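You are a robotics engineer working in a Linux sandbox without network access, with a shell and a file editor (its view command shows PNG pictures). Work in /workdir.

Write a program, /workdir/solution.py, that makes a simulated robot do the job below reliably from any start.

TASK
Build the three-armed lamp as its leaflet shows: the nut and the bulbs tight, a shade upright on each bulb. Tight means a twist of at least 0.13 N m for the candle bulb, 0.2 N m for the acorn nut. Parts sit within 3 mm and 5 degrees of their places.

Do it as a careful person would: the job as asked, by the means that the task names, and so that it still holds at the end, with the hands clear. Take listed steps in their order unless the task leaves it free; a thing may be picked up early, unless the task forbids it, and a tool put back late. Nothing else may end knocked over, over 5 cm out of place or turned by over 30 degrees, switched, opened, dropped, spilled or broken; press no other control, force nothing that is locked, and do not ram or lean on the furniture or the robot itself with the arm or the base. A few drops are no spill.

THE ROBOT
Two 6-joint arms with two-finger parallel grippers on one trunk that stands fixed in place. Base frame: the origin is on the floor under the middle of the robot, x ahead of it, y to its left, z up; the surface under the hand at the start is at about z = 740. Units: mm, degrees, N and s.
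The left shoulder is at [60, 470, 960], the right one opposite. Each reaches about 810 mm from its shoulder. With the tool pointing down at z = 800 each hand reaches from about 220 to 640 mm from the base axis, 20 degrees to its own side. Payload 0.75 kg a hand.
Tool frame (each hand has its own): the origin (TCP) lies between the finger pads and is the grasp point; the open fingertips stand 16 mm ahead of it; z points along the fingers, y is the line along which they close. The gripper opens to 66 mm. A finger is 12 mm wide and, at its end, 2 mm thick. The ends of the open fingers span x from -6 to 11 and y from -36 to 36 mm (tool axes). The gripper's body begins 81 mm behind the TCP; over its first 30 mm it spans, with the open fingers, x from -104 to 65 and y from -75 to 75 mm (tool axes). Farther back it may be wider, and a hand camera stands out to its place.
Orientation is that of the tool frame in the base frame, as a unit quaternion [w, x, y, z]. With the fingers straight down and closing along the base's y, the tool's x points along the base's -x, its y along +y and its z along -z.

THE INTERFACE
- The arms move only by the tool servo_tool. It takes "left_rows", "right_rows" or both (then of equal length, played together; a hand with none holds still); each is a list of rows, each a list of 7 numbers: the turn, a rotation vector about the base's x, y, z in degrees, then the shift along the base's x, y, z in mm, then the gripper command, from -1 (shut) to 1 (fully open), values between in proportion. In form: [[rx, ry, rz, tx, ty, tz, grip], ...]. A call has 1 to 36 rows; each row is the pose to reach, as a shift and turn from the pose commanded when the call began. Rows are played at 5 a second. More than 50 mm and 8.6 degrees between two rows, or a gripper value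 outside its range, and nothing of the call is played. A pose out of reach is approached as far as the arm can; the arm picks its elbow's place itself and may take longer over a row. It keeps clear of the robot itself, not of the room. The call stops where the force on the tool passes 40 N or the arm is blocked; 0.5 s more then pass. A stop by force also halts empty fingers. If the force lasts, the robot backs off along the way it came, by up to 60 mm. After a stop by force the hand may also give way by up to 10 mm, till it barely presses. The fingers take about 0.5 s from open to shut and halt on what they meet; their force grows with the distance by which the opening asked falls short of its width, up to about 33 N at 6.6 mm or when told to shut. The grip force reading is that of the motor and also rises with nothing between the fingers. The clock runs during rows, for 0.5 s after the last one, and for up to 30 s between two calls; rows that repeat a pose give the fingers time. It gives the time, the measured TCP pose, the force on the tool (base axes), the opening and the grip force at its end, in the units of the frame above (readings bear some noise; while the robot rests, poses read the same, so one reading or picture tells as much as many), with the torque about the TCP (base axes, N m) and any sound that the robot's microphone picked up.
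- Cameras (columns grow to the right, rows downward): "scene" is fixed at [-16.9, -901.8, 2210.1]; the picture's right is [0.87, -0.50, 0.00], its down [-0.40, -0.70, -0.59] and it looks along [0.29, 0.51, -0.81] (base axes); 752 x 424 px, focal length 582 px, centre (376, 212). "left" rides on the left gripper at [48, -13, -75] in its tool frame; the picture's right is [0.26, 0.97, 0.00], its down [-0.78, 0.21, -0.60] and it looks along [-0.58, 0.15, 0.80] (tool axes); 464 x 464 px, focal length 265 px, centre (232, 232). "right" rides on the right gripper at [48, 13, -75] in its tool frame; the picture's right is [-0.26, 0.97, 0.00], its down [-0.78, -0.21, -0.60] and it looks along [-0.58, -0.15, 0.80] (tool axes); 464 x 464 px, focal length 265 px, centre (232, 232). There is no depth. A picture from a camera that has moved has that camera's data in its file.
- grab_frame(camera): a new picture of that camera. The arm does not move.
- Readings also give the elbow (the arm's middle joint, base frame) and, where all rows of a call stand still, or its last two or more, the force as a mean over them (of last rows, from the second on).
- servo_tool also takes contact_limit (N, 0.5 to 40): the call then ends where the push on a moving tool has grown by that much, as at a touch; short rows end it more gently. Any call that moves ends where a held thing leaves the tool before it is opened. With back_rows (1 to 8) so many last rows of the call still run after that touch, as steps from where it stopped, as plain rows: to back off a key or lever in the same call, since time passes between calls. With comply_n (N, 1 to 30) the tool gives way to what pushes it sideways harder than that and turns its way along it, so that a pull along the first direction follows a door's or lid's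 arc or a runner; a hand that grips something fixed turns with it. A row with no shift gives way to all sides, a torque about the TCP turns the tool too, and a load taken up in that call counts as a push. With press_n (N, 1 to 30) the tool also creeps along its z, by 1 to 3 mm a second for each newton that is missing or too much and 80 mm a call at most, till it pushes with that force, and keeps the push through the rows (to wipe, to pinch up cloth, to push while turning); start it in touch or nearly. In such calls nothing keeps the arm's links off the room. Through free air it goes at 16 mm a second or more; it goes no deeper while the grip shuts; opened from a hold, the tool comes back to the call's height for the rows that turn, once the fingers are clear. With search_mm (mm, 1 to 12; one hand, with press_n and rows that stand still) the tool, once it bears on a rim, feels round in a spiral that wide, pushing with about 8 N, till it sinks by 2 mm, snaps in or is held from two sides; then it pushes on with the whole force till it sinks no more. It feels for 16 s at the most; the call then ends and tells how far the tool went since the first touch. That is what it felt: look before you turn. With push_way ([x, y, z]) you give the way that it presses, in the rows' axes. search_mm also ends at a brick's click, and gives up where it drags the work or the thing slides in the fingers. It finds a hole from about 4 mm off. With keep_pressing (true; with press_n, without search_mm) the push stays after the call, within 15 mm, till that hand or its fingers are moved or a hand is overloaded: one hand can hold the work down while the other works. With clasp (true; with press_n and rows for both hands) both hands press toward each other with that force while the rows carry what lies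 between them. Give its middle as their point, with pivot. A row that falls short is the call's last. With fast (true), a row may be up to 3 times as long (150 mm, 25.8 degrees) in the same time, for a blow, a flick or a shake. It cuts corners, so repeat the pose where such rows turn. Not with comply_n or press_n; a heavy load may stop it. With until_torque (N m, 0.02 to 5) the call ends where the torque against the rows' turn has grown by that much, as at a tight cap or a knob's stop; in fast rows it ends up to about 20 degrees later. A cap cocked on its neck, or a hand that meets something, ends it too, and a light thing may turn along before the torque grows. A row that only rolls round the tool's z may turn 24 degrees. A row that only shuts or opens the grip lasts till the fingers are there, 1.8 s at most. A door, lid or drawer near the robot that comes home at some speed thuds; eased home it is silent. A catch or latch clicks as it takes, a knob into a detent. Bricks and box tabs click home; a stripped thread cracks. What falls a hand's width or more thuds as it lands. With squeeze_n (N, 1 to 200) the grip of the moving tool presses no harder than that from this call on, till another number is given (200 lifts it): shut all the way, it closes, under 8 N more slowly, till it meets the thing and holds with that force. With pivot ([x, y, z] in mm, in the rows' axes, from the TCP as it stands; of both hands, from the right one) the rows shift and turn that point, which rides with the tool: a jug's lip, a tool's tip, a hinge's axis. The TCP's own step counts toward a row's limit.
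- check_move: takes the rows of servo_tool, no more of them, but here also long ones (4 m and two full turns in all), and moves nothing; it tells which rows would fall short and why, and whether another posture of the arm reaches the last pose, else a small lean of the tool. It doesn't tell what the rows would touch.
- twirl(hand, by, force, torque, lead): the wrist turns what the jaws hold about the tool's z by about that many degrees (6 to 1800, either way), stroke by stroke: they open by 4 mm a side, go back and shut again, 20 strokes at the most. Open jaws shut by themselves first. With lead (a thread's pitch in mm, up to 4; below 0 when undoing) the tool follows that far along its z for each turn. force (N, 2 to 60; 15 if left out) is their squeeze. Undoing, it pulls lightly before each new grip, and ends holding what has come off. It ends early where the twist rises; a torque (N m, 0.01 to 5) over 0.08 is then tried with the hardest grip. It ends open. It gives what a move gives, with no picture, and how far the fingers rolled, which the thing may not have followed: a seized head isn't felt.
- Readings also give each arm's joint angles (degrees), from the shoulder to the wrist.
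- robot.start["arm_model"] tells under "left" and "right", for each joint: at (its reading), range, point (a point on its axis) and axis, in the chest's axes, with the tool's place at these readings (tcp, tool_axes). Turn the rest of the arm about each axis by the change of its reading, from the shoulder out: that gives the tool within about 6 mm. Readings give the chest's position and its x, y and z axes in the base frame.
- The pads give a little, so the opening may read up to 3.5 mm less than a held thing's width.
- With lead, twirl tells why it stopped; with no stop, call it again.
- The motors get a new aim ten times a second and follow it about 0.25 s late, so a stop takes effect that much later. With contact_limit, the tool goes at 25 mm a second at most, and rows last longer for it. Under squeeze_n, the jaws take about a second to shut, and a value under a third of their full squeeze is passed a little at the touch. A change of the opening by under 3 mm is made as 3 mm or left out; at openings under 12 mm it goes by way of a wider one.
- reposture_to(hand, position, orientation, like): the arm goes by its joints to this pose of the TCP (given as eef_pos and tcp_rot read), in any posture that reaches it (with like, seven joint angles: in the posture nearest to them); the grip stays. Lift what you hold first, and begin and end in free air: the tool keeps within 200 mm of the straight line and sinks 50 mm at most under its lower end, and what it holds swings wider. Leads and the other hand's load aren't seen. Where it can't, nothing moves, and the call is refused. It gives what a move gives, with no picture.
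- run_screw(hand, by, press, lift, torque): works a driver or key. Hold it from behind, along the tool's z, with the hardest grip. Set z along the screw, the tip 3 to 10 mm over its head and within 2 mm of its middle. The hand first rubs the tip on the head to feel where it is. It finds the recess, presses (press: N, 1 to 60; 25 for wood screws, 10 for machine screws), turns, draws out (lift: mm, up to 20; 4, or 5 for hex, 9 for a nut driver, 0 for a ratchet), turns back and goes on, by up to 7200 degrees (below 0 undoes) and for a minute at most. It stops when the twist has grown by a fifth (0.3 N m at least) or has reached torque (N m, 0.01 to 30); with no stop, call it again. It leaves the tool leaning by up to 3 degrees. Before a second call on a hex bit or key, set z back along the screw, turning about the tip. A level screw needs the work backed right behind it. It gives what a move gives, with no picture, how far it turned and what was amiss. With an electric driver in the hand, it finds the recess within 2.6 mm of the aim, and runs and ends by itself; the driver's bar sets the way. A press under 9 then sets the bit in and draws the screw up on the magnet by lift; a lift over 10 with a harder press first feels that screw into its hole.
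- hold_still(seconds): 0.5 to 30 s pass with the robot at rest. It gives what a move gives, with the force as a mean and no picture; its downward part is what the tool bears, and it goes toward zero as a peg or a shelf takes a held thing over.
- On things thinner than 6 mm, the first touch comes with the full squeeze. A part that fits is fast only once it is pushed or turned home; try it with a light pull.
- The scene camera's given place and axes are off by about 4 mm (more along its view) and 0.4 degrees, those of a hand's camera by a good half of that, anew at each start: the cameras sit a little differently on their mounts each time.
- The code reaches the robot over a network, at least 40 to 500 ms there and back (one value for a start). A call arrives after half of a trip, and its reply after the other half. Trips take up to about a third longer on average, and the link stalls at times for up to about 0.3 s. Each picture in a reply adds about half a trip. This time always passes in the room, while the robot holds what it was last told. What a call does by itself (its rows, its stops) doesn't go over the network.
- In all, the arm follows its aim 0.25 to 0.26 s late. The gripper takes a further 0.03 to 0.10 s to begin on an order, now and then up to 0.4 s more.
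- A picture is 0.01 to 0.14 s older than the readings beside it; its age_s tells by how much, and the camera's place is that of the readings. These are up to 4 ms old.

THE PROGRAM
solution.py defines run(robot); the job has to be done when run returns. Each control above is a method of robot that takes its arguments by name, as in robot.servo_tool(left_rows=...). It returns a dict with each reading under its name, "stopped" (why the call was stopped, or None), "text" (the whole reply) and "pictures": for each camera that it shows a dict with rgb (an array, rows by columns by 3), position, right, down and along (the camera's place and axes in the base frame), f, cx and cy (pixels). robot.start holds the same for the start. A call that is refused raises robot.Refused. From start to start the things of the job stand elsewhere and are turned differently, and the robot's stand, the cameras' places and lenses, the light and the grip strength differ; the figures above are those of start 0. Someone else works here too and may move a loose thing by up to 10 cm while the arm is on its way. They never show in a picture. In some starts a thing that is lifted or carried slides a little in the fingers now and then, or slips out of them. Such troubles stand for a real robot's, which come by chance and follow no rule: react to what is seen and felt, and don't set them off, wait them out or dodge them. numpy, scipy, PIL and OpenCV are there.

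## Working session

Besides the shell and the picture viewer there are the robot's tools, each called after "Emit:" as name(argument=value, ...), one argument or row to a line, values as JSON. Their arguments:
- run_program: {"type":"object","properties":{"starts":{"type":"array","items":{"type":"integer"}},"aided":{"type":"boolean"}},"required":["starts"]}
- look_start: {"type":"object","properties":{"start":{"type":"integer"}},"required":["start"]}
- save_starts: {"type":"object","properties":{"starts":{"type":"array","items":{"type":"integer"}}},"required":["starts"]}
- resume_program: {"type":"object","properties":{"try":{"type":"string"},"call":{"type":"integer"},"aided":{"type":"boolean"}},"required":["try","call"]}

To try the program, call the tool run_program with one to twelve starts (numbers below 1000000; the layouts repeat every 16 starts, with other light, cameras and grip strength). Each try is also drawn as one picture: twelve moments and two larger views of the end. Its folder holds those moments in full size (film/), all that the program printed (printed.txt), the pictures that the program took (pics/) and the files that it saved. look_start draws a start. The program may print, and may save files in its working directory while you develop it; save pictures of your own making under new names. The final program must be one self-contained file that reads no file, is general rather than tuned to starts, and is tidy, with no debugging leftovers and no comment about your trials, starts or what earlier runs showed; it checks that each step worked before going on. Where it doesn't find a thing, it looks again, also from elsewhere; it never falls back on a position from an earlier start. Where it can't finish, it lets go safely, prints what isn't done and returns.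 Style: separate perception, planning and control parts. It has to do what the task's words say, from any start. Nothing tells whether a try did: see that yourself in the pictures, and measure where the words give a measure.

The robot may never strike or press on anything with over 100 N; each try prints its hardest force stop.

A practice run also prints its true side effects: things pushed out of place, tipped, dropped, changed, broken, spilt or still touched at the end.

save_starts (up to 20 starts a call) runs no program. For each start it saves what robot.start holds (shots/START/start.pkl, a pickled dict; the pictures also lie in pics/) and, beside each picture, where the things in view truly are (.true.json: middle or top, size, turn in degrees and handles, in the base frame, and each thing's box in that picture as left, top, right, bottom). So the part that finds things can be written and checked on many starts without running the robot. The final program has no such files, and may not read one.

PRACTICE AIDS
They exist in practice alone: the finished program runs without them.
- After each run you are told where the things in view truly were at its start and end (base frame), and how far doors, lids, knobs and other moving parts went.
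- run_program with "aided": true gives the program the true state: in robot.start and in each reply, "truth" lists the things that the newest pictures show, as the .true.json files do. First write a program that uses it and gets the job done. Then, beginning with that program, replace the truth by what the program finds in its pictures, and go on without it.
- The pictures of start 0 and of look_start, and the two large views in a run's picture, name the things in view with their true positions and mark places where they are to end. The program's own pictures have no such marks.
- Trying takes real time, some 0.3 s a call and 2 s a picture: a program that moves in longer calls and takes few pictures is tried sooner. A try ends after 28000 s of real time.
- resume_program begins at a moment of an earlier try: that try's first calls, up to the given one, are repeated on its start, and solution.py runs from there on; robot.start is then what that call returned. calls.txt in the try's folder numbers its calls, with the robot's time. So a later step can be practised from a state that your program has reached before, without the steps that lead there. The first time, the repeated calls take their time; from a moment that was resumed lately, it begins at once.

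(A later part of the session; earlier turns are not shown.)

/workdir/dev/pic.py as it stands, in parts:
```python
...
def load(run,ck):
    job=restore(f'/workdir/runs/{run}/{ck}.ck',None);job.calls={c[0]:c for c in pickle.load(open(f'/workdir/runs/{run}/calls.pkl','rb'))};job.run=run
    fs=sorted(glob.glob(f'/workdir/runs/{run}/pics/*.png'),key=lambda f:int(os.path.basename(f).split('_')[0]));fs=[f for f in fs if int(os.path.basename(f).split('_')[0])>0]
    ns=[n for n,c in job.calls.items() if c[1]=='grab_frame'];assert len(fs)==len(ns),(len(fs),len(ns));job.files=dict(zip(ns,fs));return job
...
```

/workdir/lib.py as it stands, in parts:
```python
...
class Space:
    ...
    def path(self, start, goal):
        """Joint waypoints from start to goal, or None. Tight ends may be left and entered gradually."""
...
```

Emit:
run_program(
  starts=[212,215,217,218,221,223],
)

```text
start 212: the program ran to its end; ended at 2263 s after 1036 calls; force stops 0; side effects: none; picture: runs/032_start212/film.png
truly, at the start (base frame, mm): lamp column middle [420.0, 50.0, 807.0], turned -90.0 degrees; lamp arm middle [394.0, 426.0, 756.0], turned 31.0 degrees; candle sleeve middle [214.0, -240.0, 764.0], turned -33.0 degrees; small red shade middle [474.0, -107.0, 778.0], turned -7.0 degrees; lamp arm middle [502.0, 182.0, 783.0], turned 162.0 degrees; candle sleeve middle [291.0, -350.0, 764.0], turned -16.0 degrees; small red shade middle [614.0, -303.0, 778.0], turned -119.0 degrees; lamp arm middle [630.0, 300.0, 763.0], turned 103.0 degrees; candle sleeve middle [489.0, -224.0, 764.0], turned -72.0 degrees; small red shade middle [393.0, -239.0, 778.0], turned -87.0 degrees; column cover middle [307.0, 63.0, 748.0], turned -99.0 degrees; candle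 bulb middle [318.0, 166.0, 757.0], turned 119.0 degrees; candle bulb middle [221.0, 84.0, 757.0], turned -149.0 degrees; candle bulb middle [562.0, 99.0, 757.0], turned 11.0 degrees; acorn nut middle [312.0, -58.0, 753.0], turned -46.0 degrees; sleeve board middle [270.0, -185.0, 753.0], turned -90.0 degrees
truly, at the end (base frame, mm): lamp column middle [325.0, 19.0, 807.0], turned -61.0 degrees; lamp arm middle [322.0, -54.0, 846.0], turned -93.0 degrees; small red shade middle [423.0, 70.0, 927.0], turned -36.0 degrees; lamp arm middle [262.0, 57.0, 847.0], turned 149.0 degrees; small red shade middle [231.0, 75.0, 928.0], turned -28.0 degrees; lamp arm middle [390.0, 53.0, 846.0], turned 27.0 degrees; candle sleeve middle [320.0, -91.0, 867.0], turned -108.0 degrees; small red shade middle [320.0, -91.0, 927.0], turned -124.0 degrees; column cover middle [325.0, 19.0, 857.0], turned 129.0 degrees; candle bulb middle [231.0, 76.0, 918.0], turned 69.0 degrees; candle bulb middle [320.0, -91.0, 918.0], turned 120.0 degrees; candle bulb middle [423.0, 69.0, 918.0], turned 81.0 degrees; acorn nut middle [325.0, 19.0, 883.0], turned -102.0 degrees; bulb rack middle [285.0, 340.0, 751.0], turned -90.0 degrees; arm rack middle [476.0, 314.0, 767.0], turned 88.0 degrees; sleeve board middle [270.0, -185.0, 753.0], turned -90.0 degrees
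Trying again: the bulb is not where it was
The lamp is built.

start 215: the program ran to its end; ended at 2297 s after 1134 calls; force stops 0; side effects: none; picture: runs/032_start215/film.png
truly, at the start (base frame, mm): lamp column middle [611.0, 58.0, 807.0], turned -88.0 degrees; lamp arm middle [317.0, 470.0, 783.0], turned 80.0 degrees; candle sleeve middle [314.0, -197.0, 764.0], turned -29.0 degrees; small red shade middle [613.0, -195.0, 778.0], turned -100.0 degrees; lamp arm middle [477.0, 149.0, 758.0], turned 0.0 degrees; candle sleeve middle [354.0, -54.0, 764.0], turned 130.0 degrees; small red shade middle [606.0, -374.0, 778.0], turned -167.0 degrees; lamp arm middle [719.0, 385.0, 756.0], turned 134.0 degrees; candle sleeve middle [419.0, -138.0, 776.0], turned -50.0 degrees; small red shade middle [418.0, -382.0, 778.0], turned -15.0 degrees; column cover middle [473.0, 167.0, 748.0], turned -123.0 degrees; candle bulb middle [635.0, 439.0, 757.0], turned -139.0 degrees; candle bulb middle [502.0, 477.0, 757.0], turned -166.0 degrees; candle bulb middle [429.0, 42.0, 757.0], turned -111.0 degrees; acorn nut middle [493.0, -126.0, 753.0], turned -97.0 degrees; sleeve board middle [397.0, -119.0, 753.0], turned -93.0 degrees
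truly, at the end (base frame, mm): lamp column middle [366.0, 73.0, 807.0], turned -89.0 degrees; lamp arm middle [439.0, 73.0, 846.0], turned -1.0 degrees; candle sleeve middle [310.0, -21.0, 867.0], turned -26.0 degrees; small red shade middle [311.0, -22.0, 927.0], turned -71.0 degrees; lamp arm middle [329.0, 10.0, 847.0], turned -120.0 degrees; small red shade middle [312.0, 170.0, 928.0], turned 158.0 degrees; lamp arm middle [330.0, 137.0, 846.0], turned 119.0 degrees; candle sleeve middle [476.0, 73.0, 867.0], turned -126.0 degrees; small red shade middle [475.0, 73.0, 928.0], turned -40.0 degrees; column cover middle [366.0, 74.0, 857.0], turned -154.0 degrees; candle bulb middle [310.0, -22.0, 918.0], turned -161.0 degrees; candle bulb middle [476.0, 73.0, 918.0], turned 92.0 degrees; candle bulb middle [312.0, 170.0, 918.0], turned 77.0 degrees; acorn nut middle [366.0, 73.0, 883.0], turned -59.0 degrees; bulb rack middle [385.0, 340.0, 751.0], turned -90.0 degrees; arm rack middle [560.0, 313.0, 767.0], turned 90.0 degrees
Trying again: the bulb is not where it should be
The lamp is built.

start 217: the program ran to its end; ended at 2248 s after 1101 calls; force stops 0; side effects: none; picture: runs/032_start217/film.png
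truly, at the start (base frame, mm): lamp column middle [578.0, 5.0, 807.0], turned -100.0 degrees; lamp arm middle [427.0, -38.0, 783.0], turned 90.0 degrees; candle sleeve middle [355.0, 122.0, 764.0], turned -10.0 degrees; small red shade middle [577.0, -231.0, 778.0], turned -103.0 degrees; lamp arm middle [508.0, 372.0, 758.0], turned -151.0 degrees; candle sleeve middle [443.0, -214.0, 764.0], turned 168.0 degrees; small red shade middle [621.0, -408.0, 778.0], turned 76.0 degrees; lamp arm middle [583.0, 248.0, 768.0], turned 153.0 degrees; candle sleeve middle [510.0, -440.0, 764.0], turned -55.0 degrees; small red shade middle [378.0, -429.0, 778.0], turned -2.0 degrees; column cover middle [329.0, -22.0, 748.0], turned 123.0 degrees; candle bulb middle [328.0, 335.0, 789.0], turned -87.0 degrees; candle bulb middle [363.0, 480.0, 757.0], turned 18.0 degrees; candle bulb middle [378.0, 63.0, 757.0], turned 104.0 degrees; acorn nut middle [259.0, 109.0, 753.0], turned -108.0 degrees; sleeve board middle [320.0, -235.0, 753.0], turned -90.0 degrees
truly, at the end (base frame, mm): lamp column middle [323.0, 3.0, 807.0], turned -59.0 degrees; lamp arm middle [326.0, -70.0, 847.0], turned -88.0 degrees; small red shade middle [420.0, 57.0, 927.0], turned -102.0 degrees; lamp arm middle [260.0, 39.0, 846.0], turned 150.0 degrees; small red shade middle [327.0, -107.0, 927.0], turned 151.0 degrees; candle sleeve middle [327.0, -107.0, 867.0], turned -1.0 degrees; small red shade middle [228.0, 58.0, 928.0], turned -34.0 degrees; column cover middle [323.0, 3.0, 857.0], turned -126.0 degrees; candle bulb middle [419.0, 57.0, 918.0], turned -106.0 degrees; candle bulb middle [327.0, -107.0, 918.0], turned 92.0 degrees; candle bulb middle [228.0, 58.0, 918.0], turned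 46.0 degrees; acorn nut middle [323.0, 3.0, 883.0], turned -48.0 degrees; bulb rack middle [330.0, 272.0, 751.0], turned -87.0 degrees; sleeve board middle [320.0, -235.0, 753.0], turned -90.0 degrees; arm rack middle [507.0, 264.0, 767.0], turned 86.0 degrees
Trying again: the arm is not where it should be
Trying again: the column is not where it was slid to
Trying again: the column is not where it was slid to
Trying again: the nut did not stay in its place
The lamp is built.

start 218: the program ran to its end; ended at 2112 s after 1022 calls; force stops 0; side effects: none; picture: runs/032_start218/film.png
truly, at the start (base frame, mm): lamp column middle [463.0, 240.0, 807.0], turned -9.0 degrees; lamp arm middle [684.0, 441.0, 783.0], turned -79.0 degrees; candle sleeve middle [580.0, 0.0, 764.0], turned 34.0 degrees; small red shade middle [623.0, -99.0, 778.0], turned -163.0 degrees; lamp arm middle [487.0, 491.0, 760.0], turned 11.0 degrees; candle sleeve middle [323.0, -91.0, 764.0], turned -66.0 degrees; small red shade middle [637.0, -282.0, 778.0], turned 89.0 degrees; lamp arm middle [583.0, 101.0, 756.0], turned -67.0 degrees; candle sleeve middle [492.0, 50.0, 764.0], turned -134.0 degrees; small red shade middle [479.0, -88.0, 778.0], turned -176.0 degrees; column cover middle [360.0, 42.0, 748.0], turned 5.0 degrees; candle bulb middle [306.0, 459.0, 757.0], turned -11.0 degrees; candle bulb middle [301.0, 281.0, 757.0], turned 169.0 degrees; candle bulb middle [358.0, 119.0, 757.0], turned -62.0 degrees; acorn nut middle [438.0, 107.0, 753.0], turned -164.0 degrees; sleeve board middle [370.0, -85.0, 753.0], turned -90.0 degrees
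truly, at the end (base frame, mm): lamp column middle [372.0, 186.0, 807.0], turned -26.0 degrees; lamp arm middle [413.0, 125.0, 846.0], turned -56.0 degrees; candle sleeve middle [433.0, 94.0, 867.0], turned -7.0 degrees; small red shade middle [262.0, 180.0, 928.0], turned -128.0 degrees; lamp arm middle [299.0, 182.0, 846.0], turned -178.0 degrees; candle sleeve middle [423.0, 284.0, 867.0], turned 26.0 degrees; small red shade middle [434.0, 94.0, 927.0], turned 123.0 degrees; lamp arm middle [405.0, 251.0, 847.0], turned 62.0 degrees; candle sleeve middle [262.0, 181.0, 867.0], turned -142.0 degrees; small red shade middle [422.0, 284.0, 928.0], turned -53.0 degrees; column cover middle [372.0, 186.0, 857.0], turned 18.0 degrees; candle bulb middle [423.0, 283.0, 918.0], turned 111.0 degrees; candle bulb middle [262.0, 180.0, 918.0], turned 91.0 degrees; candle bulb middle [433.0, 94.0, 918.0], turned 86.0 degrees; acorn nut middle [372.0, 186.0, 883.0], turned -170.0 degrees; bulb rack middle [385.0, 440.0, 751.0], turned -90.0 degrees
The lamp is built.

start 221: the program ran to its end; ended at 2335 s after 1050 calls; force stops 0; side effects: none; picture: runs/032_start221/film.png
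truly, at the start (base frame, mm): lamp column middle [560.0, -120.0, 807.0], turned 85.0 degrees; lamp arm middle [464.0, 279.0, 767.0], turned -137.0 degrees; candle sleeve middle [393.0, 57.0, 764.0], turned 73.0 degrees; small red shade middle [609.0, -295.0, 778.0], turned 179.0 degrees; lamp arm middle [532.0, 88.0, 783.0], turned -171.0 degrees; candle sleeve middle [325.0, -132.0, 764.0], turned 50.0 degrees; small red shade middle [615.0, -518.0, 778.0], turned -119.0 degrees; lamp arm middle [664.0, 230.0, 799.0], turned -158.0 degrees; candle sleeve middle [377.0, -264.0, 764.0], turned 84.0 degrees; small red shade middle [485.0, -328.0, 778.0], turned -92.0 degrees; column cover middle [314.0, 77.0, 748.0], turned -89.0 degrees; candle bulb middle [353.0, -53.0, 757.0], turned 100.0 degrees; candle bulb middle [493.0, 359.0, 757.0], turned -72.0 degrees; candle bulb middle [640.0, 73.0, 757.0], turned 25.0 degrees; acorn nut middle [431.0, -153.0, 753.0], turned -77.0 degrees; bulb rack middle [385.0, 240.0, 751.0], turned -90.0 degrees
truly, at the end (base frame, mm): lamp column middle [359.0, -29.0, 807.0], turned 99.0 degrees; lamp arm middle [387.0, 39.0, 846.0], turned 67.0 degrees; candle sleeve middle [401.0, 73.0, 867.0], turned -25.0 degrees; small red shade middle [402.0, 73.0, 927.0], turned -138.0 degrees; lamp arm middle [404.0, -86.0, 847.0], turned -52.0 degrees; candle sleeve middle [427.0, -114.0, 867.0], turned 13.0 degrees; small red shade middle [249.0, -42.0, 928.0], turned -151.0 degrees; lamp arm middle [286.0, -38.0, 846.0], turned -173.0 degrees; candle sleeve middle [249.0, -43.0, 867.0], turned 53.0 degrees; small red shade middle [427.0, -115.0, 928.0], turned -27.0 degrees; column cover middle [359.0, -29.0, 857.0], turned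 -140.0 degrees; candle bulb middle [249.0, -43.0, 918.0], turned -43.0 degrees; candle bulb middle [401.0, 73.0, 918.0], turned 71.0 degrees; acorn nut middle [359.0, -29.0, 883.0], turned -177.0 degrees; sleeve board middle [358.0, -337.0, 753.0], turned -69.0 degrees; bulb rack middle [385.0, 240.0, 751.0], turned -90.0 degrees
Trying again: the arm is not where it was
The lamp is built.

start 223: the program ran to its end; ended at 2454 s after 1177 calls; force stops 0; side effects: none; picture: runs/032_start223/film.png
truly, at the start (base frame, mm): lamp column middle [524.0, 113.0, 807.0], turned -82.0 degrees; lamp arm middle [664.0, 321.0, 763.0], turned -29.0 degrees; candle sleeve middle [393.0, 15.0, 764.0], turned -39.0 degrees; small red shade middle [595.0, -63.0, 778.0], turned 103.0 degrees; lamp arm middle [535.0, 360.0, 772.0], turned 97.0 degrees; small red shade middle [740.0, -363.0, 778.0], turned 165.0 degrees; lamp arm middle [358.0, 167.0, 759.0], turned 140.0 degrees; candle sleeve middle [363.0, -265.0, 764.0], turned -51.0 degrees; small red shade middle [460.0, -212.0, 778.0], turned -177.0 degrees; column cover middle [354.0, 156.0, 748.0], turned 65.0 degrees; candle bulb middle [671.0, 503.0, 757.0], turned -41.0 degrees; candle bulb middle [307.0, 423.0, 757.0], turned 147.0 degrees; candle bulb middle [527.0, 500.0, 757.0], turned -32.0 degrees; acorn nut middle [646.0, 33.0, 753.0], turned 172.0 degrees; sleeve board middle [355.0, -91.0, 753.0], turned -90.0 degrees; bulb rack middle [385.0, 390.0, 751.0], turned -90.0 degrees
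truly, at the end (base frame, mm): lamp column middle [371.0, 76.0, 807.0], turned -90.0 degrees; lamp arm middle [444.0, 74.0, 846.0], turned -2.0 degrees; candle sleeve middle [319.0, 173.0, 867.0], turned 83.0 degrees; small red shade middle [481.0, 73.0, 927.0], turned -91.0 degrees; lamp arm middle [334.0, 13.0, 847.0], turned -121.0 degrees; candle sleeve middle [316.0, -18.0, 867.0], turned 148.0 degrees; small red shade middle [315.0, -19.0, 927.0], turned -55.0 degrees; lamp arm middle [336.0, 140.0, 846.0], turned 118.0 degrees; small red shade middle [319.0, 174.0, 928.0], turned -149.0 degrees; column cover middle [371.0, 76.0, 857.0], turned 149.0 degrees; candle bulb middle [315.0, -19.0, 918.0], turned 100.0 degrees; candle bulb middle [481.0, 73.0, 918.0], turned 118.0 degrees; acorn nut middle [371.0, 76.0, 883.0], turned 171.0 degrees; bulb rack middle [385.0, 390.0, 751.0], turned -90.0 degrees; arm rack middle [566.0, 335.0, 767.0], turned 101.0 degrees; sleeve board middle [355.0, -91.0, 753.0], turned -90.0 degrees
Trying again: the arm is not where it should be
Trying again: the nut is not where it was
Trying again: the nut did not stay in its place
The lamp is built.
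```

View /workdir/runs/032_start217/film.png

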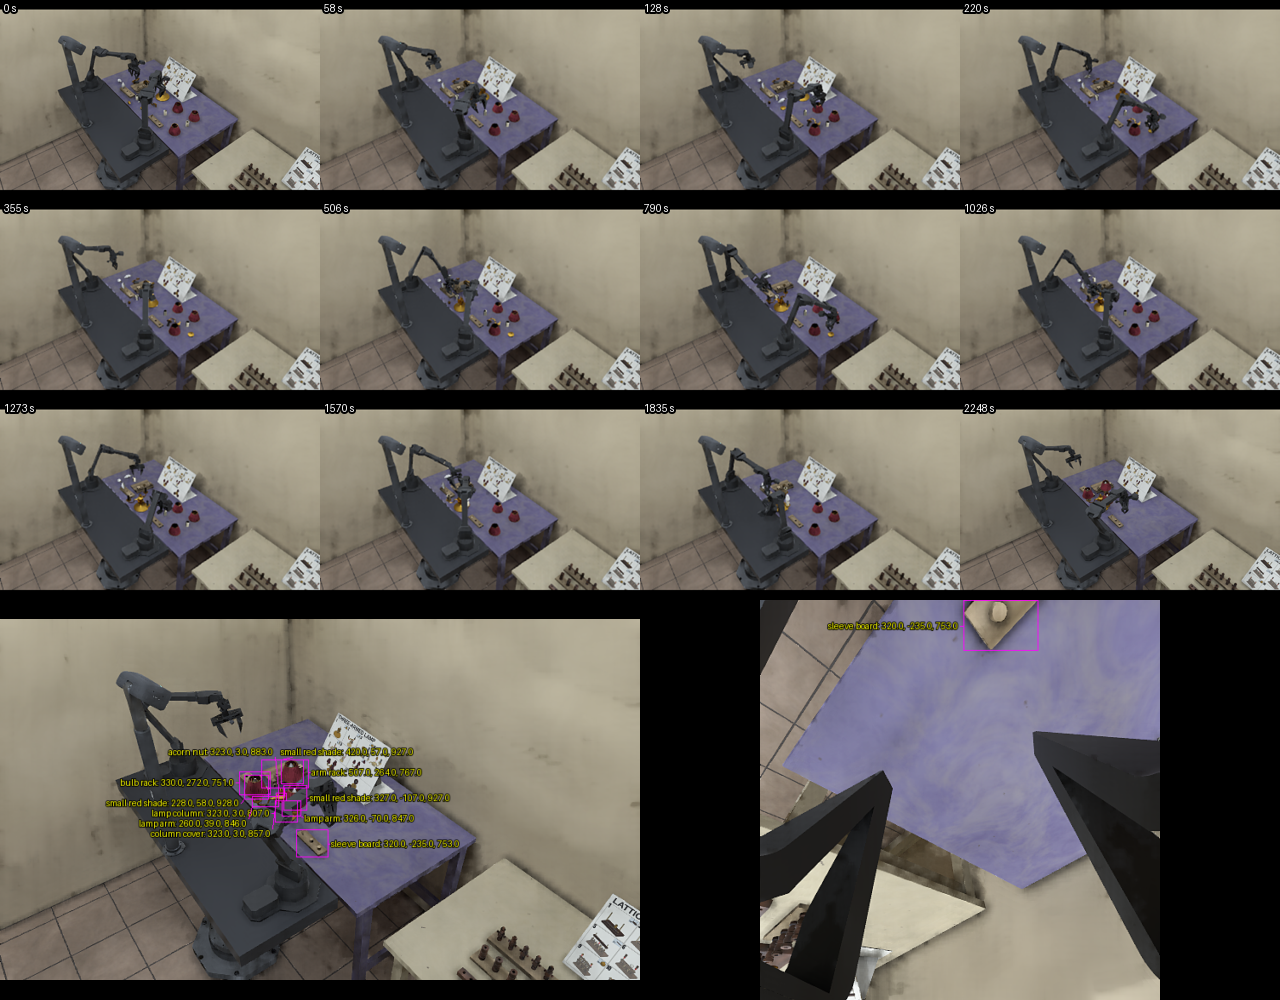

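```bash
cd /workdir; ls runs/032_start217 runs/032_start217/film | tr '\n' ' '; for s in 212 215 217 218 221 223; do echo "== $s"; cat runs/032_start$s/printed.txt; awk '{print $4}' runs/032_start$s/calls.txt | sort | uniq -c | tr '\n' ' '; ls runs/032_start$s/pics | tail -4 | tr '\n' ' '; echo; done
```

```text
runs/032_start217: calls.txt film film.png pics printed.txt solution.py  runs/032_start217/film: 00_0s.png 01_58s.png 02_128s.png 03_220s.png 04_355s.png 05_506s.png 06_790s.png 07_1026s.png 08_1273s.png 09_1570s.png 10_1835s.png 11_2248s.png == 212
Trying again: the bulb is not where it was
The lamp is built.
    247 grab_frame      25 reposture_to     764 servo_tool 994_right.json 994_right.png 997_right.json 997_right.png 
== 215
Trying again: the bulb is not where it should be
The lamp is built.
    284 grab_frame      23 reposture_to     827 servo_tool 988_right.json 988_right.png 989_left.json 989_left.png 
== 217
Trying again: the arm is not where it should be
Trying again: the column is not where it was slid to
Trying again: the column is not where it was slid to
Trying again: the nut did not stay in its place
The lamp is built.
    281 grab_frame      23 reposture_to     797 servo_tool 993_left.json 993_left.png 994_right.json 994_right.png 
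== 218
The lamp is built.
    257 grab_frame      21 reposture_to     744 servo_tool 997_left.json 997_left.png 998_right.json 998_right.png 
== 221
Trying again: the arm is not where it was
The lamp is built.
    267 grab_frame      23 reposture_to     760 servo_tool 993_right.json 993_right.png 994_left.json 994_left.png 
== 223
Trying again: the arm is not where it should be
Trying again: the nut is not where it was
Trying again: the nut did not stay in its place
The lamp is built.
    300 grab_frame      23 reposture_to     854 servo_tool 997_right.json 997_right.png 998_left.json 998_left.png 
```

```bash
cd /workdir; cat > dev/ends.py <<'EOF'
import sys,glob,os,cv2,numpy as np,json
rows=[]
for d in sys.argv[1:]:
    fs=sorted(glob.glob(f'/workdir/runs/{d}/pics/*.png'),key=lambda f:int(os.path.basename(f).split('_')[0]))[-6:]
    ims=[]
    for f in fs:
        im=cv2.resize(cv2.imread(f),(250,250),interpolation=cv2.INTER_AREA);j=json.load(open(f[:-3]+'json'))
        dn=j.get('down') or [0,0,-1]
        if dn[2]>0:im=cv2.rotate(im,cv2.ROTATE_180)
        cv2.putText(im,d[-3:]+' '+os.path.basename(f)[:-4],(3,14),0,0.45,(0,255,255));ims.append(im)
    rows.append(np.hstack(ims))
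cv2.imwrite('/tmp/ends.png',np.vstack(rows))
EOF
python dev/ends.py 032_start{212,215,217,218,221,223}
```

```text
(no output)
```

View /tmp/ends.png

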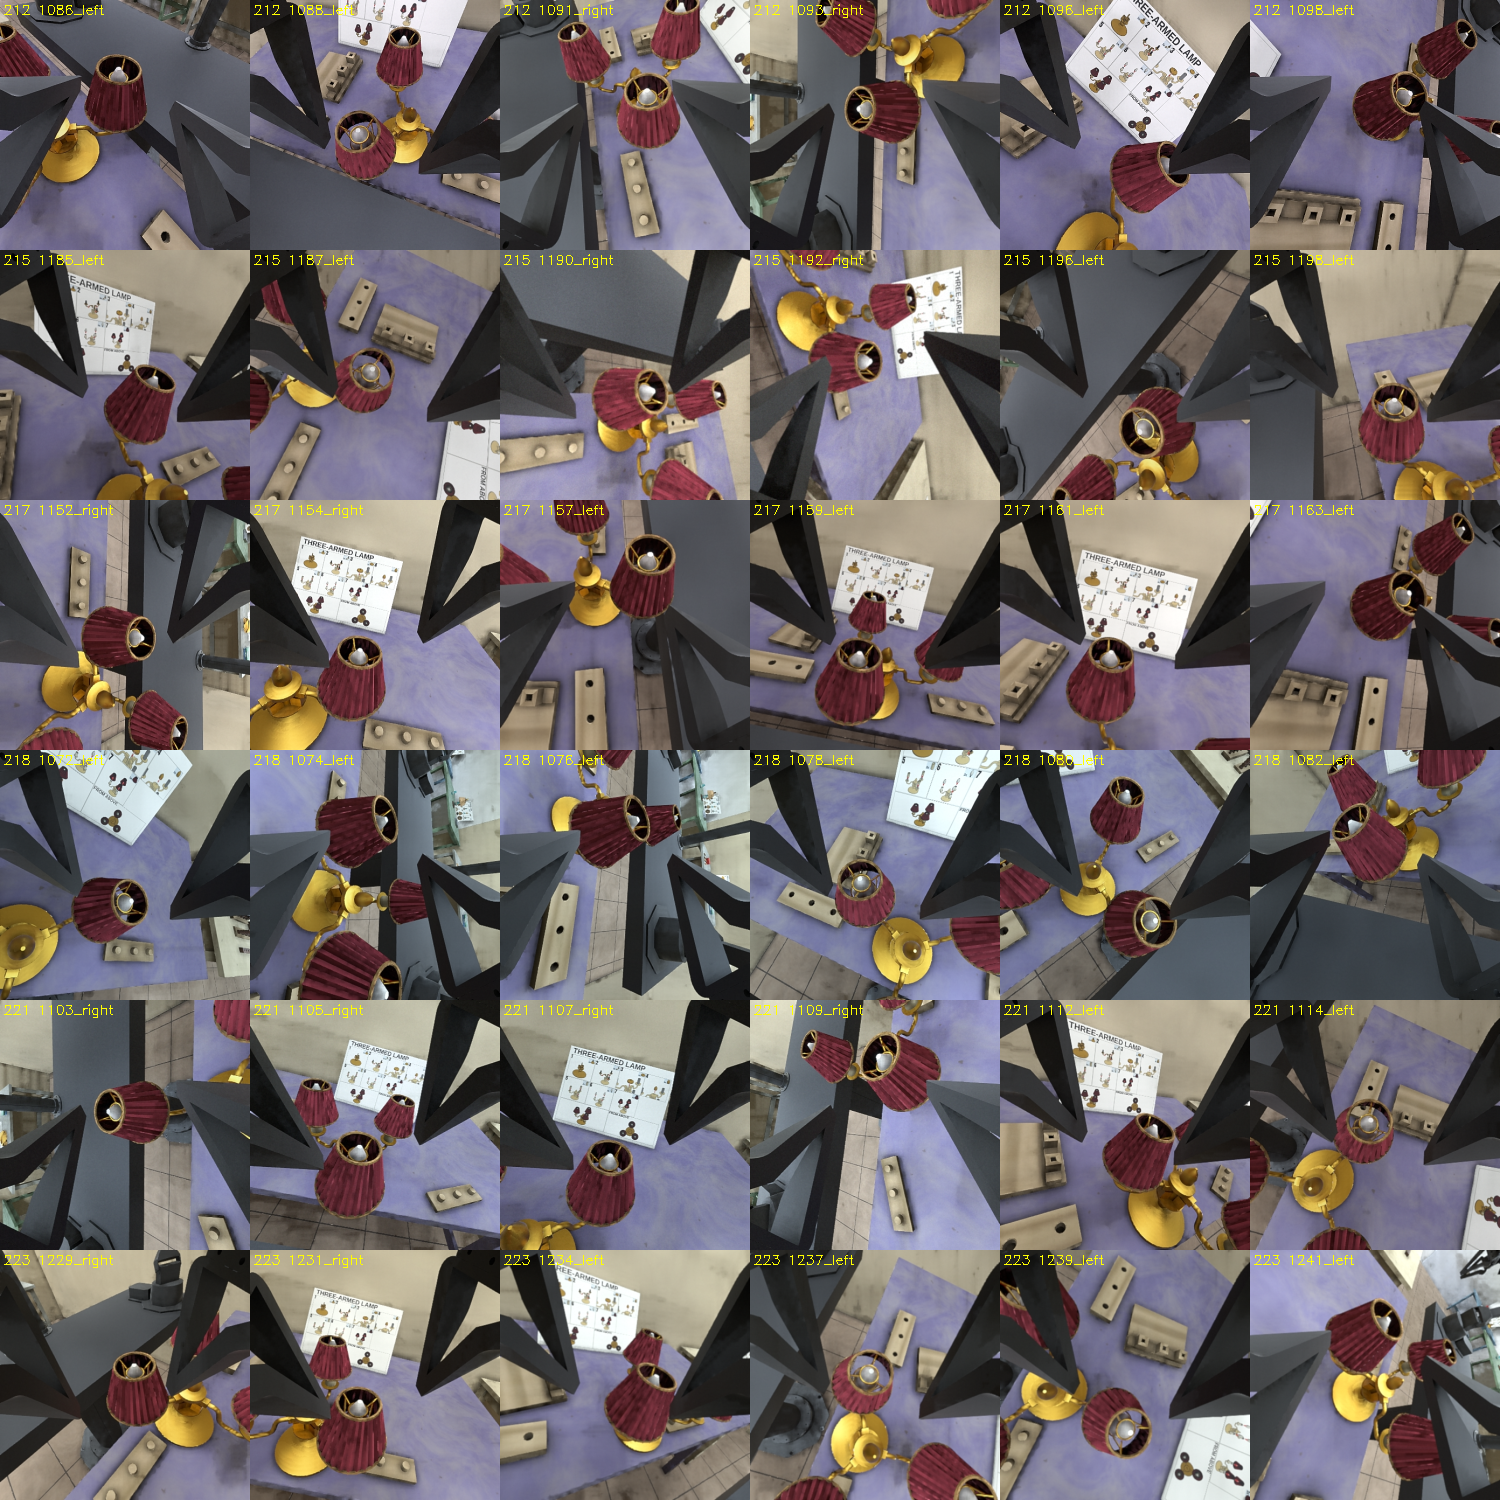

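```bash
cd /workdir; cat > dev/seq.py <<'EOF'
import sys,glob,os,cv2,numpy as np,json
d,t0,t1=sys.argv[1],float(sys.argv[2]),float(sys.argv[3]);S=int(sys.argv[4]) if len(sys.argv)>4 else 180
fs=sorted(glob.glob(f'/workdir/runs/{d}/pics/*.png'),key=lambda f:int(os.path.basename(f).split('_')[0]))
ts=[float(l.split()[1]) for l in open(f'/workdir/runs/{d}/calls.txt') if 'grab_frame' in l]
fs=fs[-len(ts):];ims=[]
for f,t in zip(fs,ts):
    if not t0<=t<=t1:continue
    im=cv2.resize(cv2.imread(f),(S,S),interpolation=cv2.INTER_AREA);j=json.load(open(f[:-3]+'json'))
    if j['down'][2]>0:im=cv2.rotate(im,cv2.ROTATE_180)
    cv2.putText(im,f'{t:.0f} '+os.path.basename(f)[:-4],(3,14),0,0.42,(0,255,255));ims.append(im)
n=1500//S;ims+=[ims[0]*0]*(-len(ims)%n);print(len(ims))
cv2.imwrite('/tmp/seq.png',np.vstack([np.hstack(ims[k:k+n]) for k in range(0,len(ims),n)]))
EOF
python dev/seq.py 032_start217 830 1040 214
```

```text
35
```

View /tmp/seq.png

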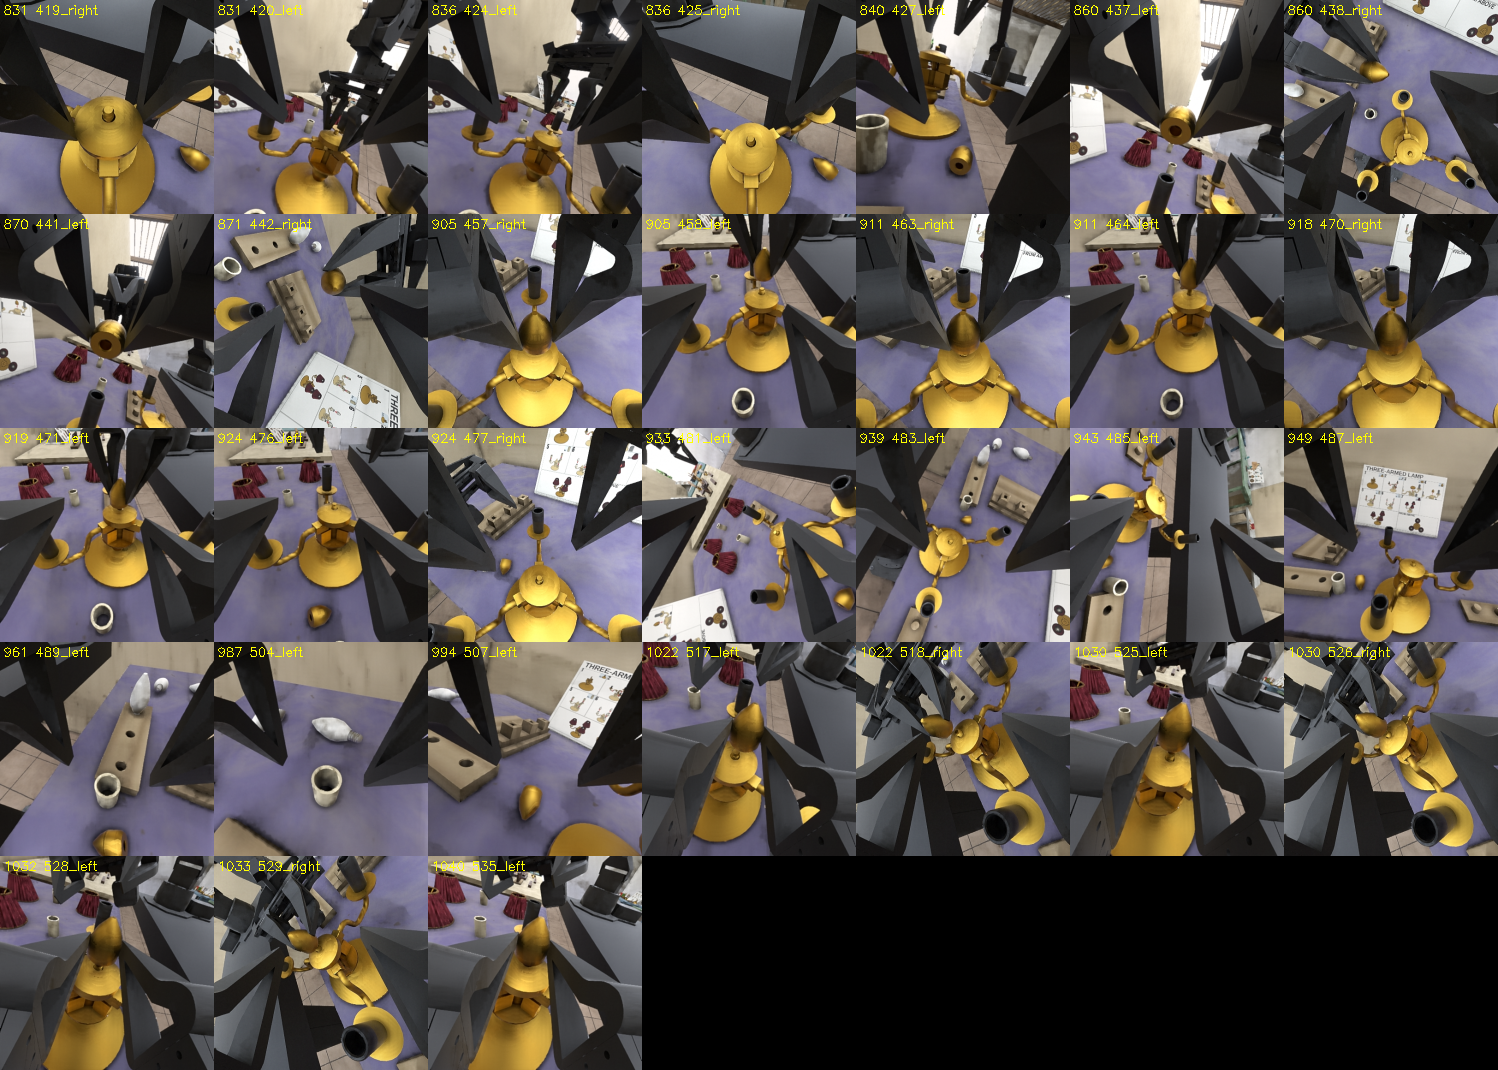

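```bash
cd /workdir; grep -l "nut did not stay" runs/*/printed.txt; ls -d runs/02[3-8]_* | wc -l; awk '$2>=903 && $2<=925' runs/032_start217/calls.txt | tr '\n' ';'; echo; for r in runs/02[4-8]_*; do echo -n "${r:5} "; awk '/fetch nut/{n=1} /fetch (sleeve|arm|cover|bulb)/{n=0} /tighten/{n=0} n&&/pressed|lowered|inspect|searched/{$1="";printf "%s |",$0}' $r/log.txt | sed 's/  */ /g' | cut -c1-230; echo; done | grep -v '^$'; python dev/seq.py 032_start223 860 1150 187
```

```text
runs/028_start175/printed.txt
runs/032_start217/printed.txt
runs/032_start223/printed.txt
29
410 904.8 s servo_tool;411 905.0 s grab_frame;412 905.4 s grab_frame;413 908.0 s servo_tool;414 909.0 s servo_tool;415 909.9 s servo_tool;416 910.9 s servo_tool;417 911.1 s grab_frame;418 911.4 s grab_frame;419 913.2 s servo_tool;420 914.1 s servo_tool;421 915.0 s servo_tool;422 916.6 s servo_tool;423 918.3 s servo_tool;424 918.5 s grab_frame;425 918.9 s grab_frame;426 920.5 s servo_tool;427 922.6 s servo_tool;428 924.0 s servo_tool;429 924.2 s grab_frame;430 924.5 s grab_frame;
024_start112  pressed [ 1.01 0.5 -0.35] | lowered [ 4.43 1.63 -0.32] | inspect [ 2.28 0.85 -0.57] |
024_start114 
024_start117  pressed [0.59 0.93 0.29] | lowered [ 3.89 1.86 -0.54] | inspect [ 2.01 1.09 -0.64] |
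024_start119  pressed [ 0.27 1.09 -0.71] | lowered [ 7.06 0.93 -2.61] | inspect [ 2.68 2. -0.29] |
024_start122  pressed [ 0.52 1.38 -2.27] | lowered [ 1.54 0.29 -0.76] | inspect [ 1.41 0.35 -0.69] |
024_start124  pressed [ 0.65 1.65 -0.28] | lowered [ 2.84 1.18 -1.11] | inspect [ 1.48 1. -1.26] |
025_start129  pressed [ 1.02 1.36 -0.24] | lowered [ 3.24 1.95 -0.4 ] | inspect [ 1.76 0.61 -0.34] |
025_start130  pressed [ 0.94 1.1 -2.28] | lowered [ 0.23 1.23 -1.83] | inspect [ 1.39 1.45 -1.9 ] |
025_start131  pressed [ 0.64 0.57 -0.18] | lowered [2.79 1.81 0.09] | inspect [ 0.92 0.53 -0.29] |
025_start132  pressed [ 0.13 0.36 -0.07] | lowered [ 0.37 0.19 -0.55] | inspect [ 0.98 0.32 -0.66] | pressed [ 1.28 0.94 -0.27] | lowered [ 0.55 0.16 -1.17] | inspect [ 0.74 0.34 -1.15] |
025_start134  pressed [ 0.44 0.34 -0.24] | lowered [ 3.49 1.11 -0.57] | inspect [ 2.3 0.85 -0.62] |
025_start136  pressed [ 0.62 0.19 -0.59] | lowered [ 2.18 0.56 -0.56] | inspect [ 2.06 0.75 -0.52] | pressed [ 0.58 1.12 -0.37] | lowered [2.48 1.37 0.08] | inspect [1.56 1.24 0.46] |
026_start137  pressed [ 0.84 1.01 -0.25] | lowered [ 1.78 0.17 -1.09] | inspect [ 1.54 0.43 -1.4 ] |
026_start139  pressed [ 0.45 0.3 -0.04] | lowered [ 3.62 1.08 -0.26] | inspect [ 0.53 0.59 -0.91] |
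026_start141  pressed [0.33 0.7 0.68] | lowered [ 2.18 1.2 -0.69] | inspect [ 2.6 1.49 -0.71] |
026_start142  pressed [ 1.05 0.75 -1.64] | lowered [ 2.01 1.21 -1.4 ] | inspect [ 1.18 0.71 -0.95] |
026_start143  pressed [ 0.73 1.1 -0.51] | lowered [ 2.14 1.67 -0.57] | inspect [ 0.91 1.15 -0.3 ] |
026_start147  pressed [ 1.03 1.43 -1.77] | lowered [ 1.39 0.55 -0.8 ] | inspect [ 2.07 0.99 -0.23] |
028_start160  pressed [0.99 1.43 0.16] | lowered [ 1.23 1.56 -0.83] | inspect [ 1.27 0.31 -0.03] |
028_start164  pressed [ 0.36 0.68 -1.58] | lowered [ 0.78 0.71 -1.44] | inspect [ 2.05 1.47 -1.5 ] |
028_start167  pressed [ 0.63 1.05 -0.43] | lowered [ 1.19 0.57 -1.35] | inspect [ 1.76 0.8 -0.68] |
028_start170  pressed [ 0.33 0.66 -0.54] | lowered [ 2.55 0.5 -0.77] | inspect [ 1.86 0.27 -0.56] |
028_start173  pressed [ 0.44 0.57 -0.32] | lowered [ 1.55 0.26 -1.04] | inspect [ 0.67 0.74 -0.45] |
028_start175  pressed [ 0.5 2.83 -0.19] | lowered [ 0.67 2.66 -0.04] | inspect [ 1.7 5.3 -4.32] | pressed [ 0.2 0.32 -0.37] | lowered [ 1.74 0.92 -0.58] | inspect [ 1.57 0.89 -0.24] |
48
```

View /tmp/seq.png

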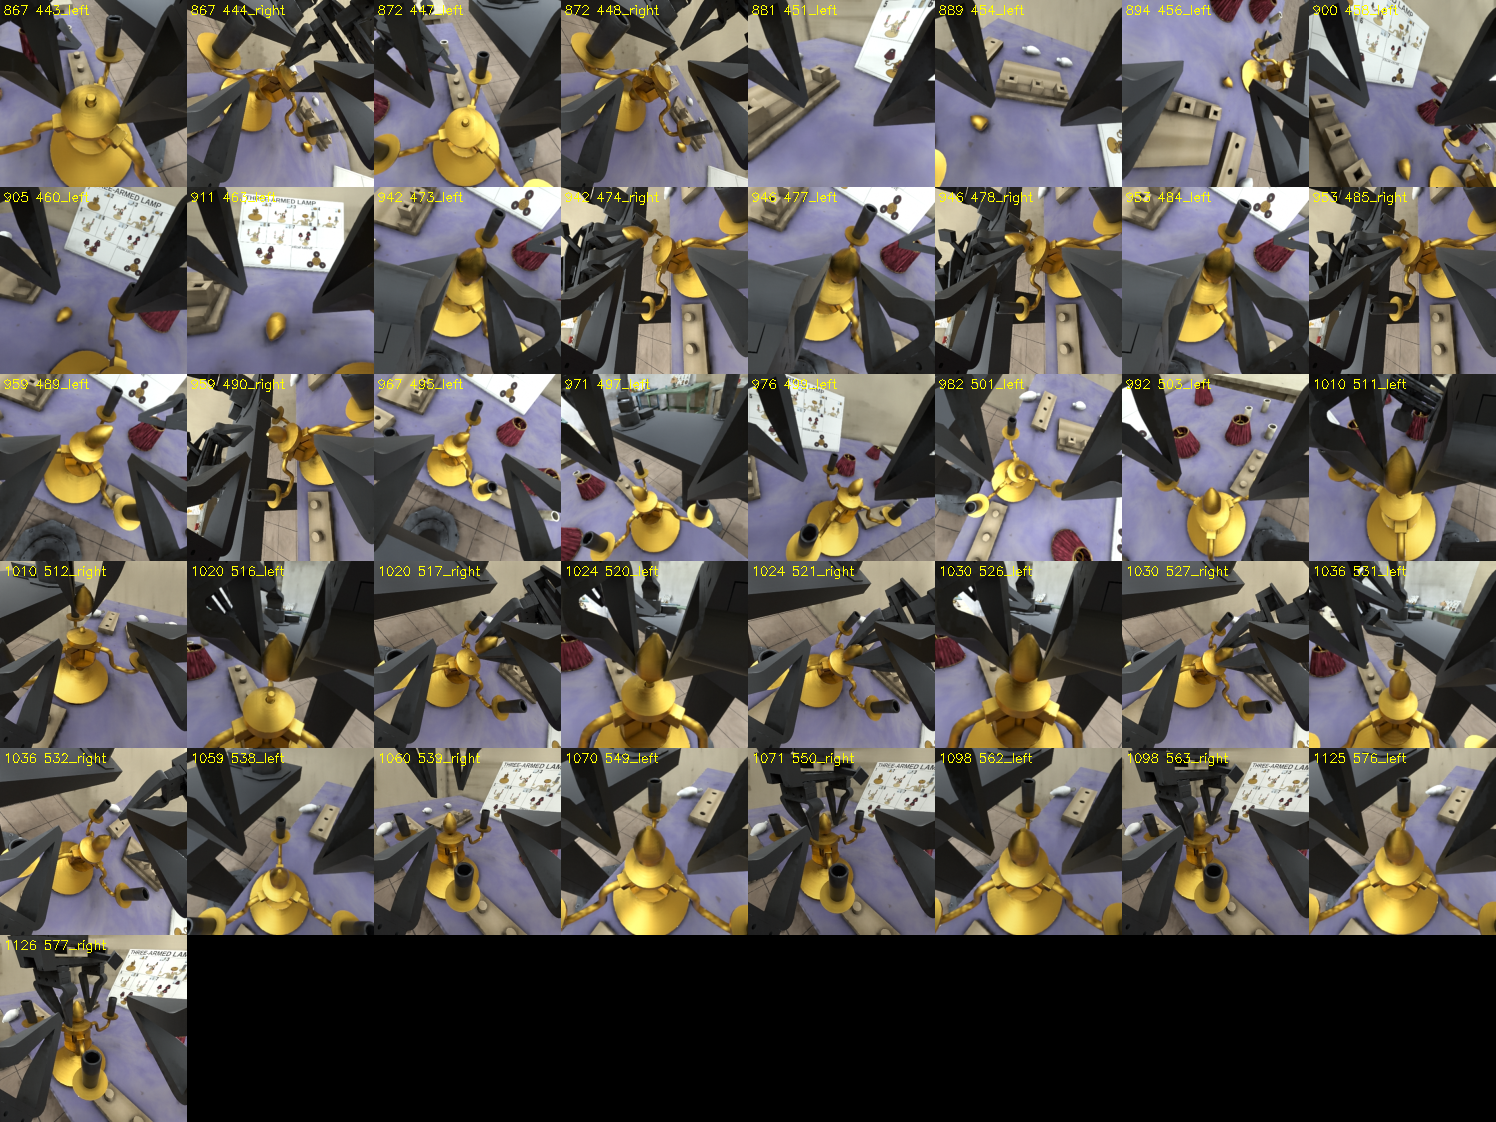

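```bash
cd /workdir; grep -n -E "^(NUT|COLUMN|COVER)" -A5 src/c_parts.py | cut -c1-200; awk '/fetch nut/{n=1} /tighten/{n=0} n' runs/028_start175/log.txt | grep -v "^ *[0-9]* *at " | tail -52 | head -30 | cut -c1-170; cat src/e_fitting.py | sed -n 75,135p
```

```text
10:COLUMN = Shape("column", [
11-    Turned(BRASS, [(0, 0), (69.5, 0), (69.5, 6.7), (45.8, 12), (24.9, 17.5), (19, 22), (11.15, 34.2), (16.1, 46.5),
12-                   (15.6, 50.4), (11, 58.9), (30.9, 67.8), (30.9, 70.75), (10.95, 70.75), (10.95, 94.7), (3.9, 94.7),
13-                   (3.9, 132), (0, 132)]),
14-    *(Turned(BRASS, [(0, -24), (9.04, -24), (9.04, 0), (6.26, 0), (5.3, -2), (5.3, -22), (0, -22)], socket, (0, 0))
15-      for socket in SOCKETS)])
--
25:COVER = Shape("cover", [
26-    Turned(BRASS, [(4.46, 0), (25.8, 0), (25.8, 9.1), (17.5, 12.5), (6.2, 15.9), (4.46, 15.9), (4.46, 0)])], True, 5.0)
27-
28:NUT = Shape("nut", [
29-    Turned(BRASS, [(0, 14), (4.33, 14), (4.33, 0), (10.6, 0), (12.3, 4), (12.2, 17.9), (8.4, 27), (1.75, 35.85),
30-                   (0, 35.85)])], True, 4.0)
31-
32-SLEEVE = Shape("sleeve", [Turned(WHITE, [(10.73, 0), (14, 0), (14, 47.8), (10.73, 47.8), (10.73, 0)])], True, 5.0, 2.2)
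33-
 387    shut [ 0.11  0.14  0.06  0.23  1.32 -0.11] width 24.5 25.1
 392    load nut [ 0.06  1.31  0.24  0.85 -0.06 -0.35] [0.81 0.82] [53 41] shift [-1.74 -1.18 -1.72]
 392 refit column [ 0.29 -0.52 -0.4   0.55 -0.78  0.32] [0.7  0.84] [261 575] q 0.77
 392    lined [ 0.91  4.37 15.83]
 398    load nut [-0.26 -0.26 -0.88 -0.09  0.56 -0.25] [0.74 0.69] [55 42] shift [-1.11 -1.35 -1.99]
 398 refit column [ 0.24 -0.44  0.06  0.05 -0.42  0.32] [0.7  0.84] [258 551] q 0.76
 398    lined [ 0.95  1.28 -1.08]
 402    pressed [ 0.5   2.83 -0.19]
 404    load nut [-0.21 -0.48 -0.73 -0.13  0.32  0.07] [0.79 0.81] [54 42] shift [-0.9  -1.27 -1.37]
 404 refit column [ 0.24 -0.38  0.07 -0.19 -0.03  0.53] [0.77 0.86] [271 536] q 0.8
 404    lowered [ 0.67  2.66 -0.04]
 409 refit column [ 0.13 -0.26  0.15 -0.19  0.81  0.39] [0.81 0.84] [537 543] q 0.81
 409 refit nut [ 0.29 -1.68 -0.    4.67 -2.51 -4.32] [0.46 0.25] [62 48] q 0.34
 409    inspect [ 1.7   5.3  -4.32]
 409 MISHAP the nut did not stay in its place
 419 look at [372.77  73.59 893.12] 4
 419 recheck shade [597.86 -63.8  778.7 ] [-0.54  0.5   1.1 ] q 0.69
 419 recheck arm rack [570.93 335.67 767.01] [ 0.15 -0.22  0.15] q 0.87
 419 recheck bulb rack [390.4  392.15 751.05] [-0.3  -0.25  0.36] q 0.94
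 419 recheck sleeve board [357.85 -90.52 753.24] [-0.41  0.36  0.13] q 0.9
 419 recheck bulb [534.34 501.44 757.05] [ 0.75 -0.58  0.84] q 0.86
 419 recheck bulb [310.55 424.43 757.2 ] [0.19 0.14 0.69] q 0.85
 419 recheck column [369.13  76.38 806.39] [-0.01  0.38  0.62] q 0.77
 419 recheck nut [372.88  73.59 886.99] [ 2.87 -1.03  0.13] q 0.6
 419 stock []
 419 ---- mark clock 869.3 cpu 110 mem 547
 419 fetch nut [375.75  72.56 887.12] left scores [7.7] width 24.5 lean 14.18 tilt 0.0 [4.   3.56]
 421 refit nut [-0.33  1.94  0.33 -0.93 -0.46  0.26] [0.54] [54] q 0.54
 425    around 0.83 [-0.2   0.08 -0.16  0.71  0.24  1.  ]
 426    shut [-0.15 -0.05 -0.27  0.41  0.34  0.94] width 24.5 25.1


class Fit:
    """A fitted pose, with the number of edge points expected in each picture and the share that was found."""

    def __init__(self, T, shift, shares, counts):
        self.T, self.shift, self.shares, self.counts = T, shift, np.array(shares), np.array(counts)
        self.share = float(self.shares @ self.counts / max(self.counts.sum(), 1))


def fit_pose(thing, pictures, others=(), slack=(6.0, 6.0), reaches=(10, 6, 3.5, 2, 2), held=False):
    """Fit a thing to pictures. `slack` is the doubt in its turn and place: two or six numbers.

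    A `held` thing is posed in the hand that took the first picture; the fit also tells by what shift that hand is off.
    """
    prior = np.diag(np.append(np.repeat(slack, 6 // len(slack)), [2.0] * 3) ** -2.0)
    prior[:3, :3] += 100 * thing.shape.round * np.outer(axis_z(thing.T), axis_z(thing.T))
    carrier = pictures[0].tool if held else np.eye(4)
    if held:
        sight = unit(pos(carrier) - pos(pictures[1].T))
        prior[6:, 6:] += 0.8 * np.outer(sight, sight)  # a shift along the other camera's sight hardly shows
    start, T, shift = thing.T @ pose(thing.shape.middle), thing.T, np.zeros(3)
    sightings = []
    for stage, reach in enumerate(reaches):
        if stage % 2 == 0 and (stage < len(reaches) - 1 or not stage):
            sightings = [Sighting(thing.at(T), p, others, shifted(carrier, shift * (k > 0)))
                         for k, p in enumerate(pictures)]
        usable = [s for s in sightings if len(s.points) > 5]
        for sighting in usable:
            sighting.search(T, reach)
        for narrowing in (2.5, 4, 4):
            centred = T @ pose(thing.shape.middle)
            H, g = prior, prior @ np.append(difference(centred, start), shift)
            for s in usable:
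                gaps, gradient, points = s.residuals(T)
                levers = apply(inverse(s.carrier), points) - pos(centred)
                J = np.einsum("ni,nij->nj", gradient @ rot(s.carrier), motion_jacobian(levers))
                J = np.hstack([J, gradient * (held and s is not sightings[0])])
                weights = s.strength / ((s.reach / narrowing) ** 2 + gaps ** 2) / 4
                H, g = H + J.T @ (J * weights[:, None]), g + J.T @ (gaps * weights)
            step = -np.linalg.solve(H, g)
            T, shift = nudged(centred, step[:6]) @ pose(-thing.shape.middle), shift + step[6:]
            for s in sightings[1:]:
                s.carrier = shifted(carrier, shift)
    shares = [float(np.mean(s.strength * ramp(np.abs(s.residuals(T)[0]), 1.6, 0.8))) if len(s.points) > 5 else 0.0
              for s in sightings]
    return Fit(T, shift, shares, [len(s.points) for s in sightings])


def best_fit(thing, starts, pictures, others, slack, held=False):
    """Fit a thing from each of several poses, and finish the fit that suits the pictures best."""
    rough = [fit_pose(thing.at(T), pictures[:4], others, slack, (9, 6, 3), held) for T in starts]
    T = max(rough, key=lambda fit: fit.share).T
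    return fit_pose(thing.at(T), pictures, others, slack, (4, 3, 2, 2), held)


def lies_reversed(thing, picture, others):
    """Whether a thing suits a close picture clearly better when it is turned end for end."""
    same, reverse = (fit_pose(thing.at(T), [picture], others, (4, 3)).share
                     for T in (thing.T, thing.T @ thing.shape.flip))
    return reverse > same + 0.12
```

```bash
cd /workdir; python - <<'EOF'
import cv2,numpy as np,json
def crop(d,n,c,h):
    f=f'runs/{d}/pics/{n}.png';im=cv2.imread(f);j=json.load(open(f[:-3]+'json'))
    if j['down'][2]>0:im=cv2.rotate(im,cv2.ROTATE_180)
    im=cv2.resize(cv2.getRectSubPix(im,(2*h,2*h),c),(370,370),interpolation=cv2.INTER_CUBIC);cv2.putText(im,d[-3:]+' '+n,(3,14),0,0.5,(0,255,255));return im
a=[crop('032_start217',*x) for x in (('463_right',(238,275),70),('464_left',(255,150),55),('470_right',(238,275),70),('471_left',(255,150),55))]
b=[crop('032_start223',*x) for x in (('477_left',(245,215),70),('478_right',(210,140),60),('484_left',(245,215),70),('485_right',(210,140),60))]
cv2.imwrite('/tmp/z.png',np.vstack([np.hstack(a),np.hstack(b)]))
EOF
```

```text
(no output)
```

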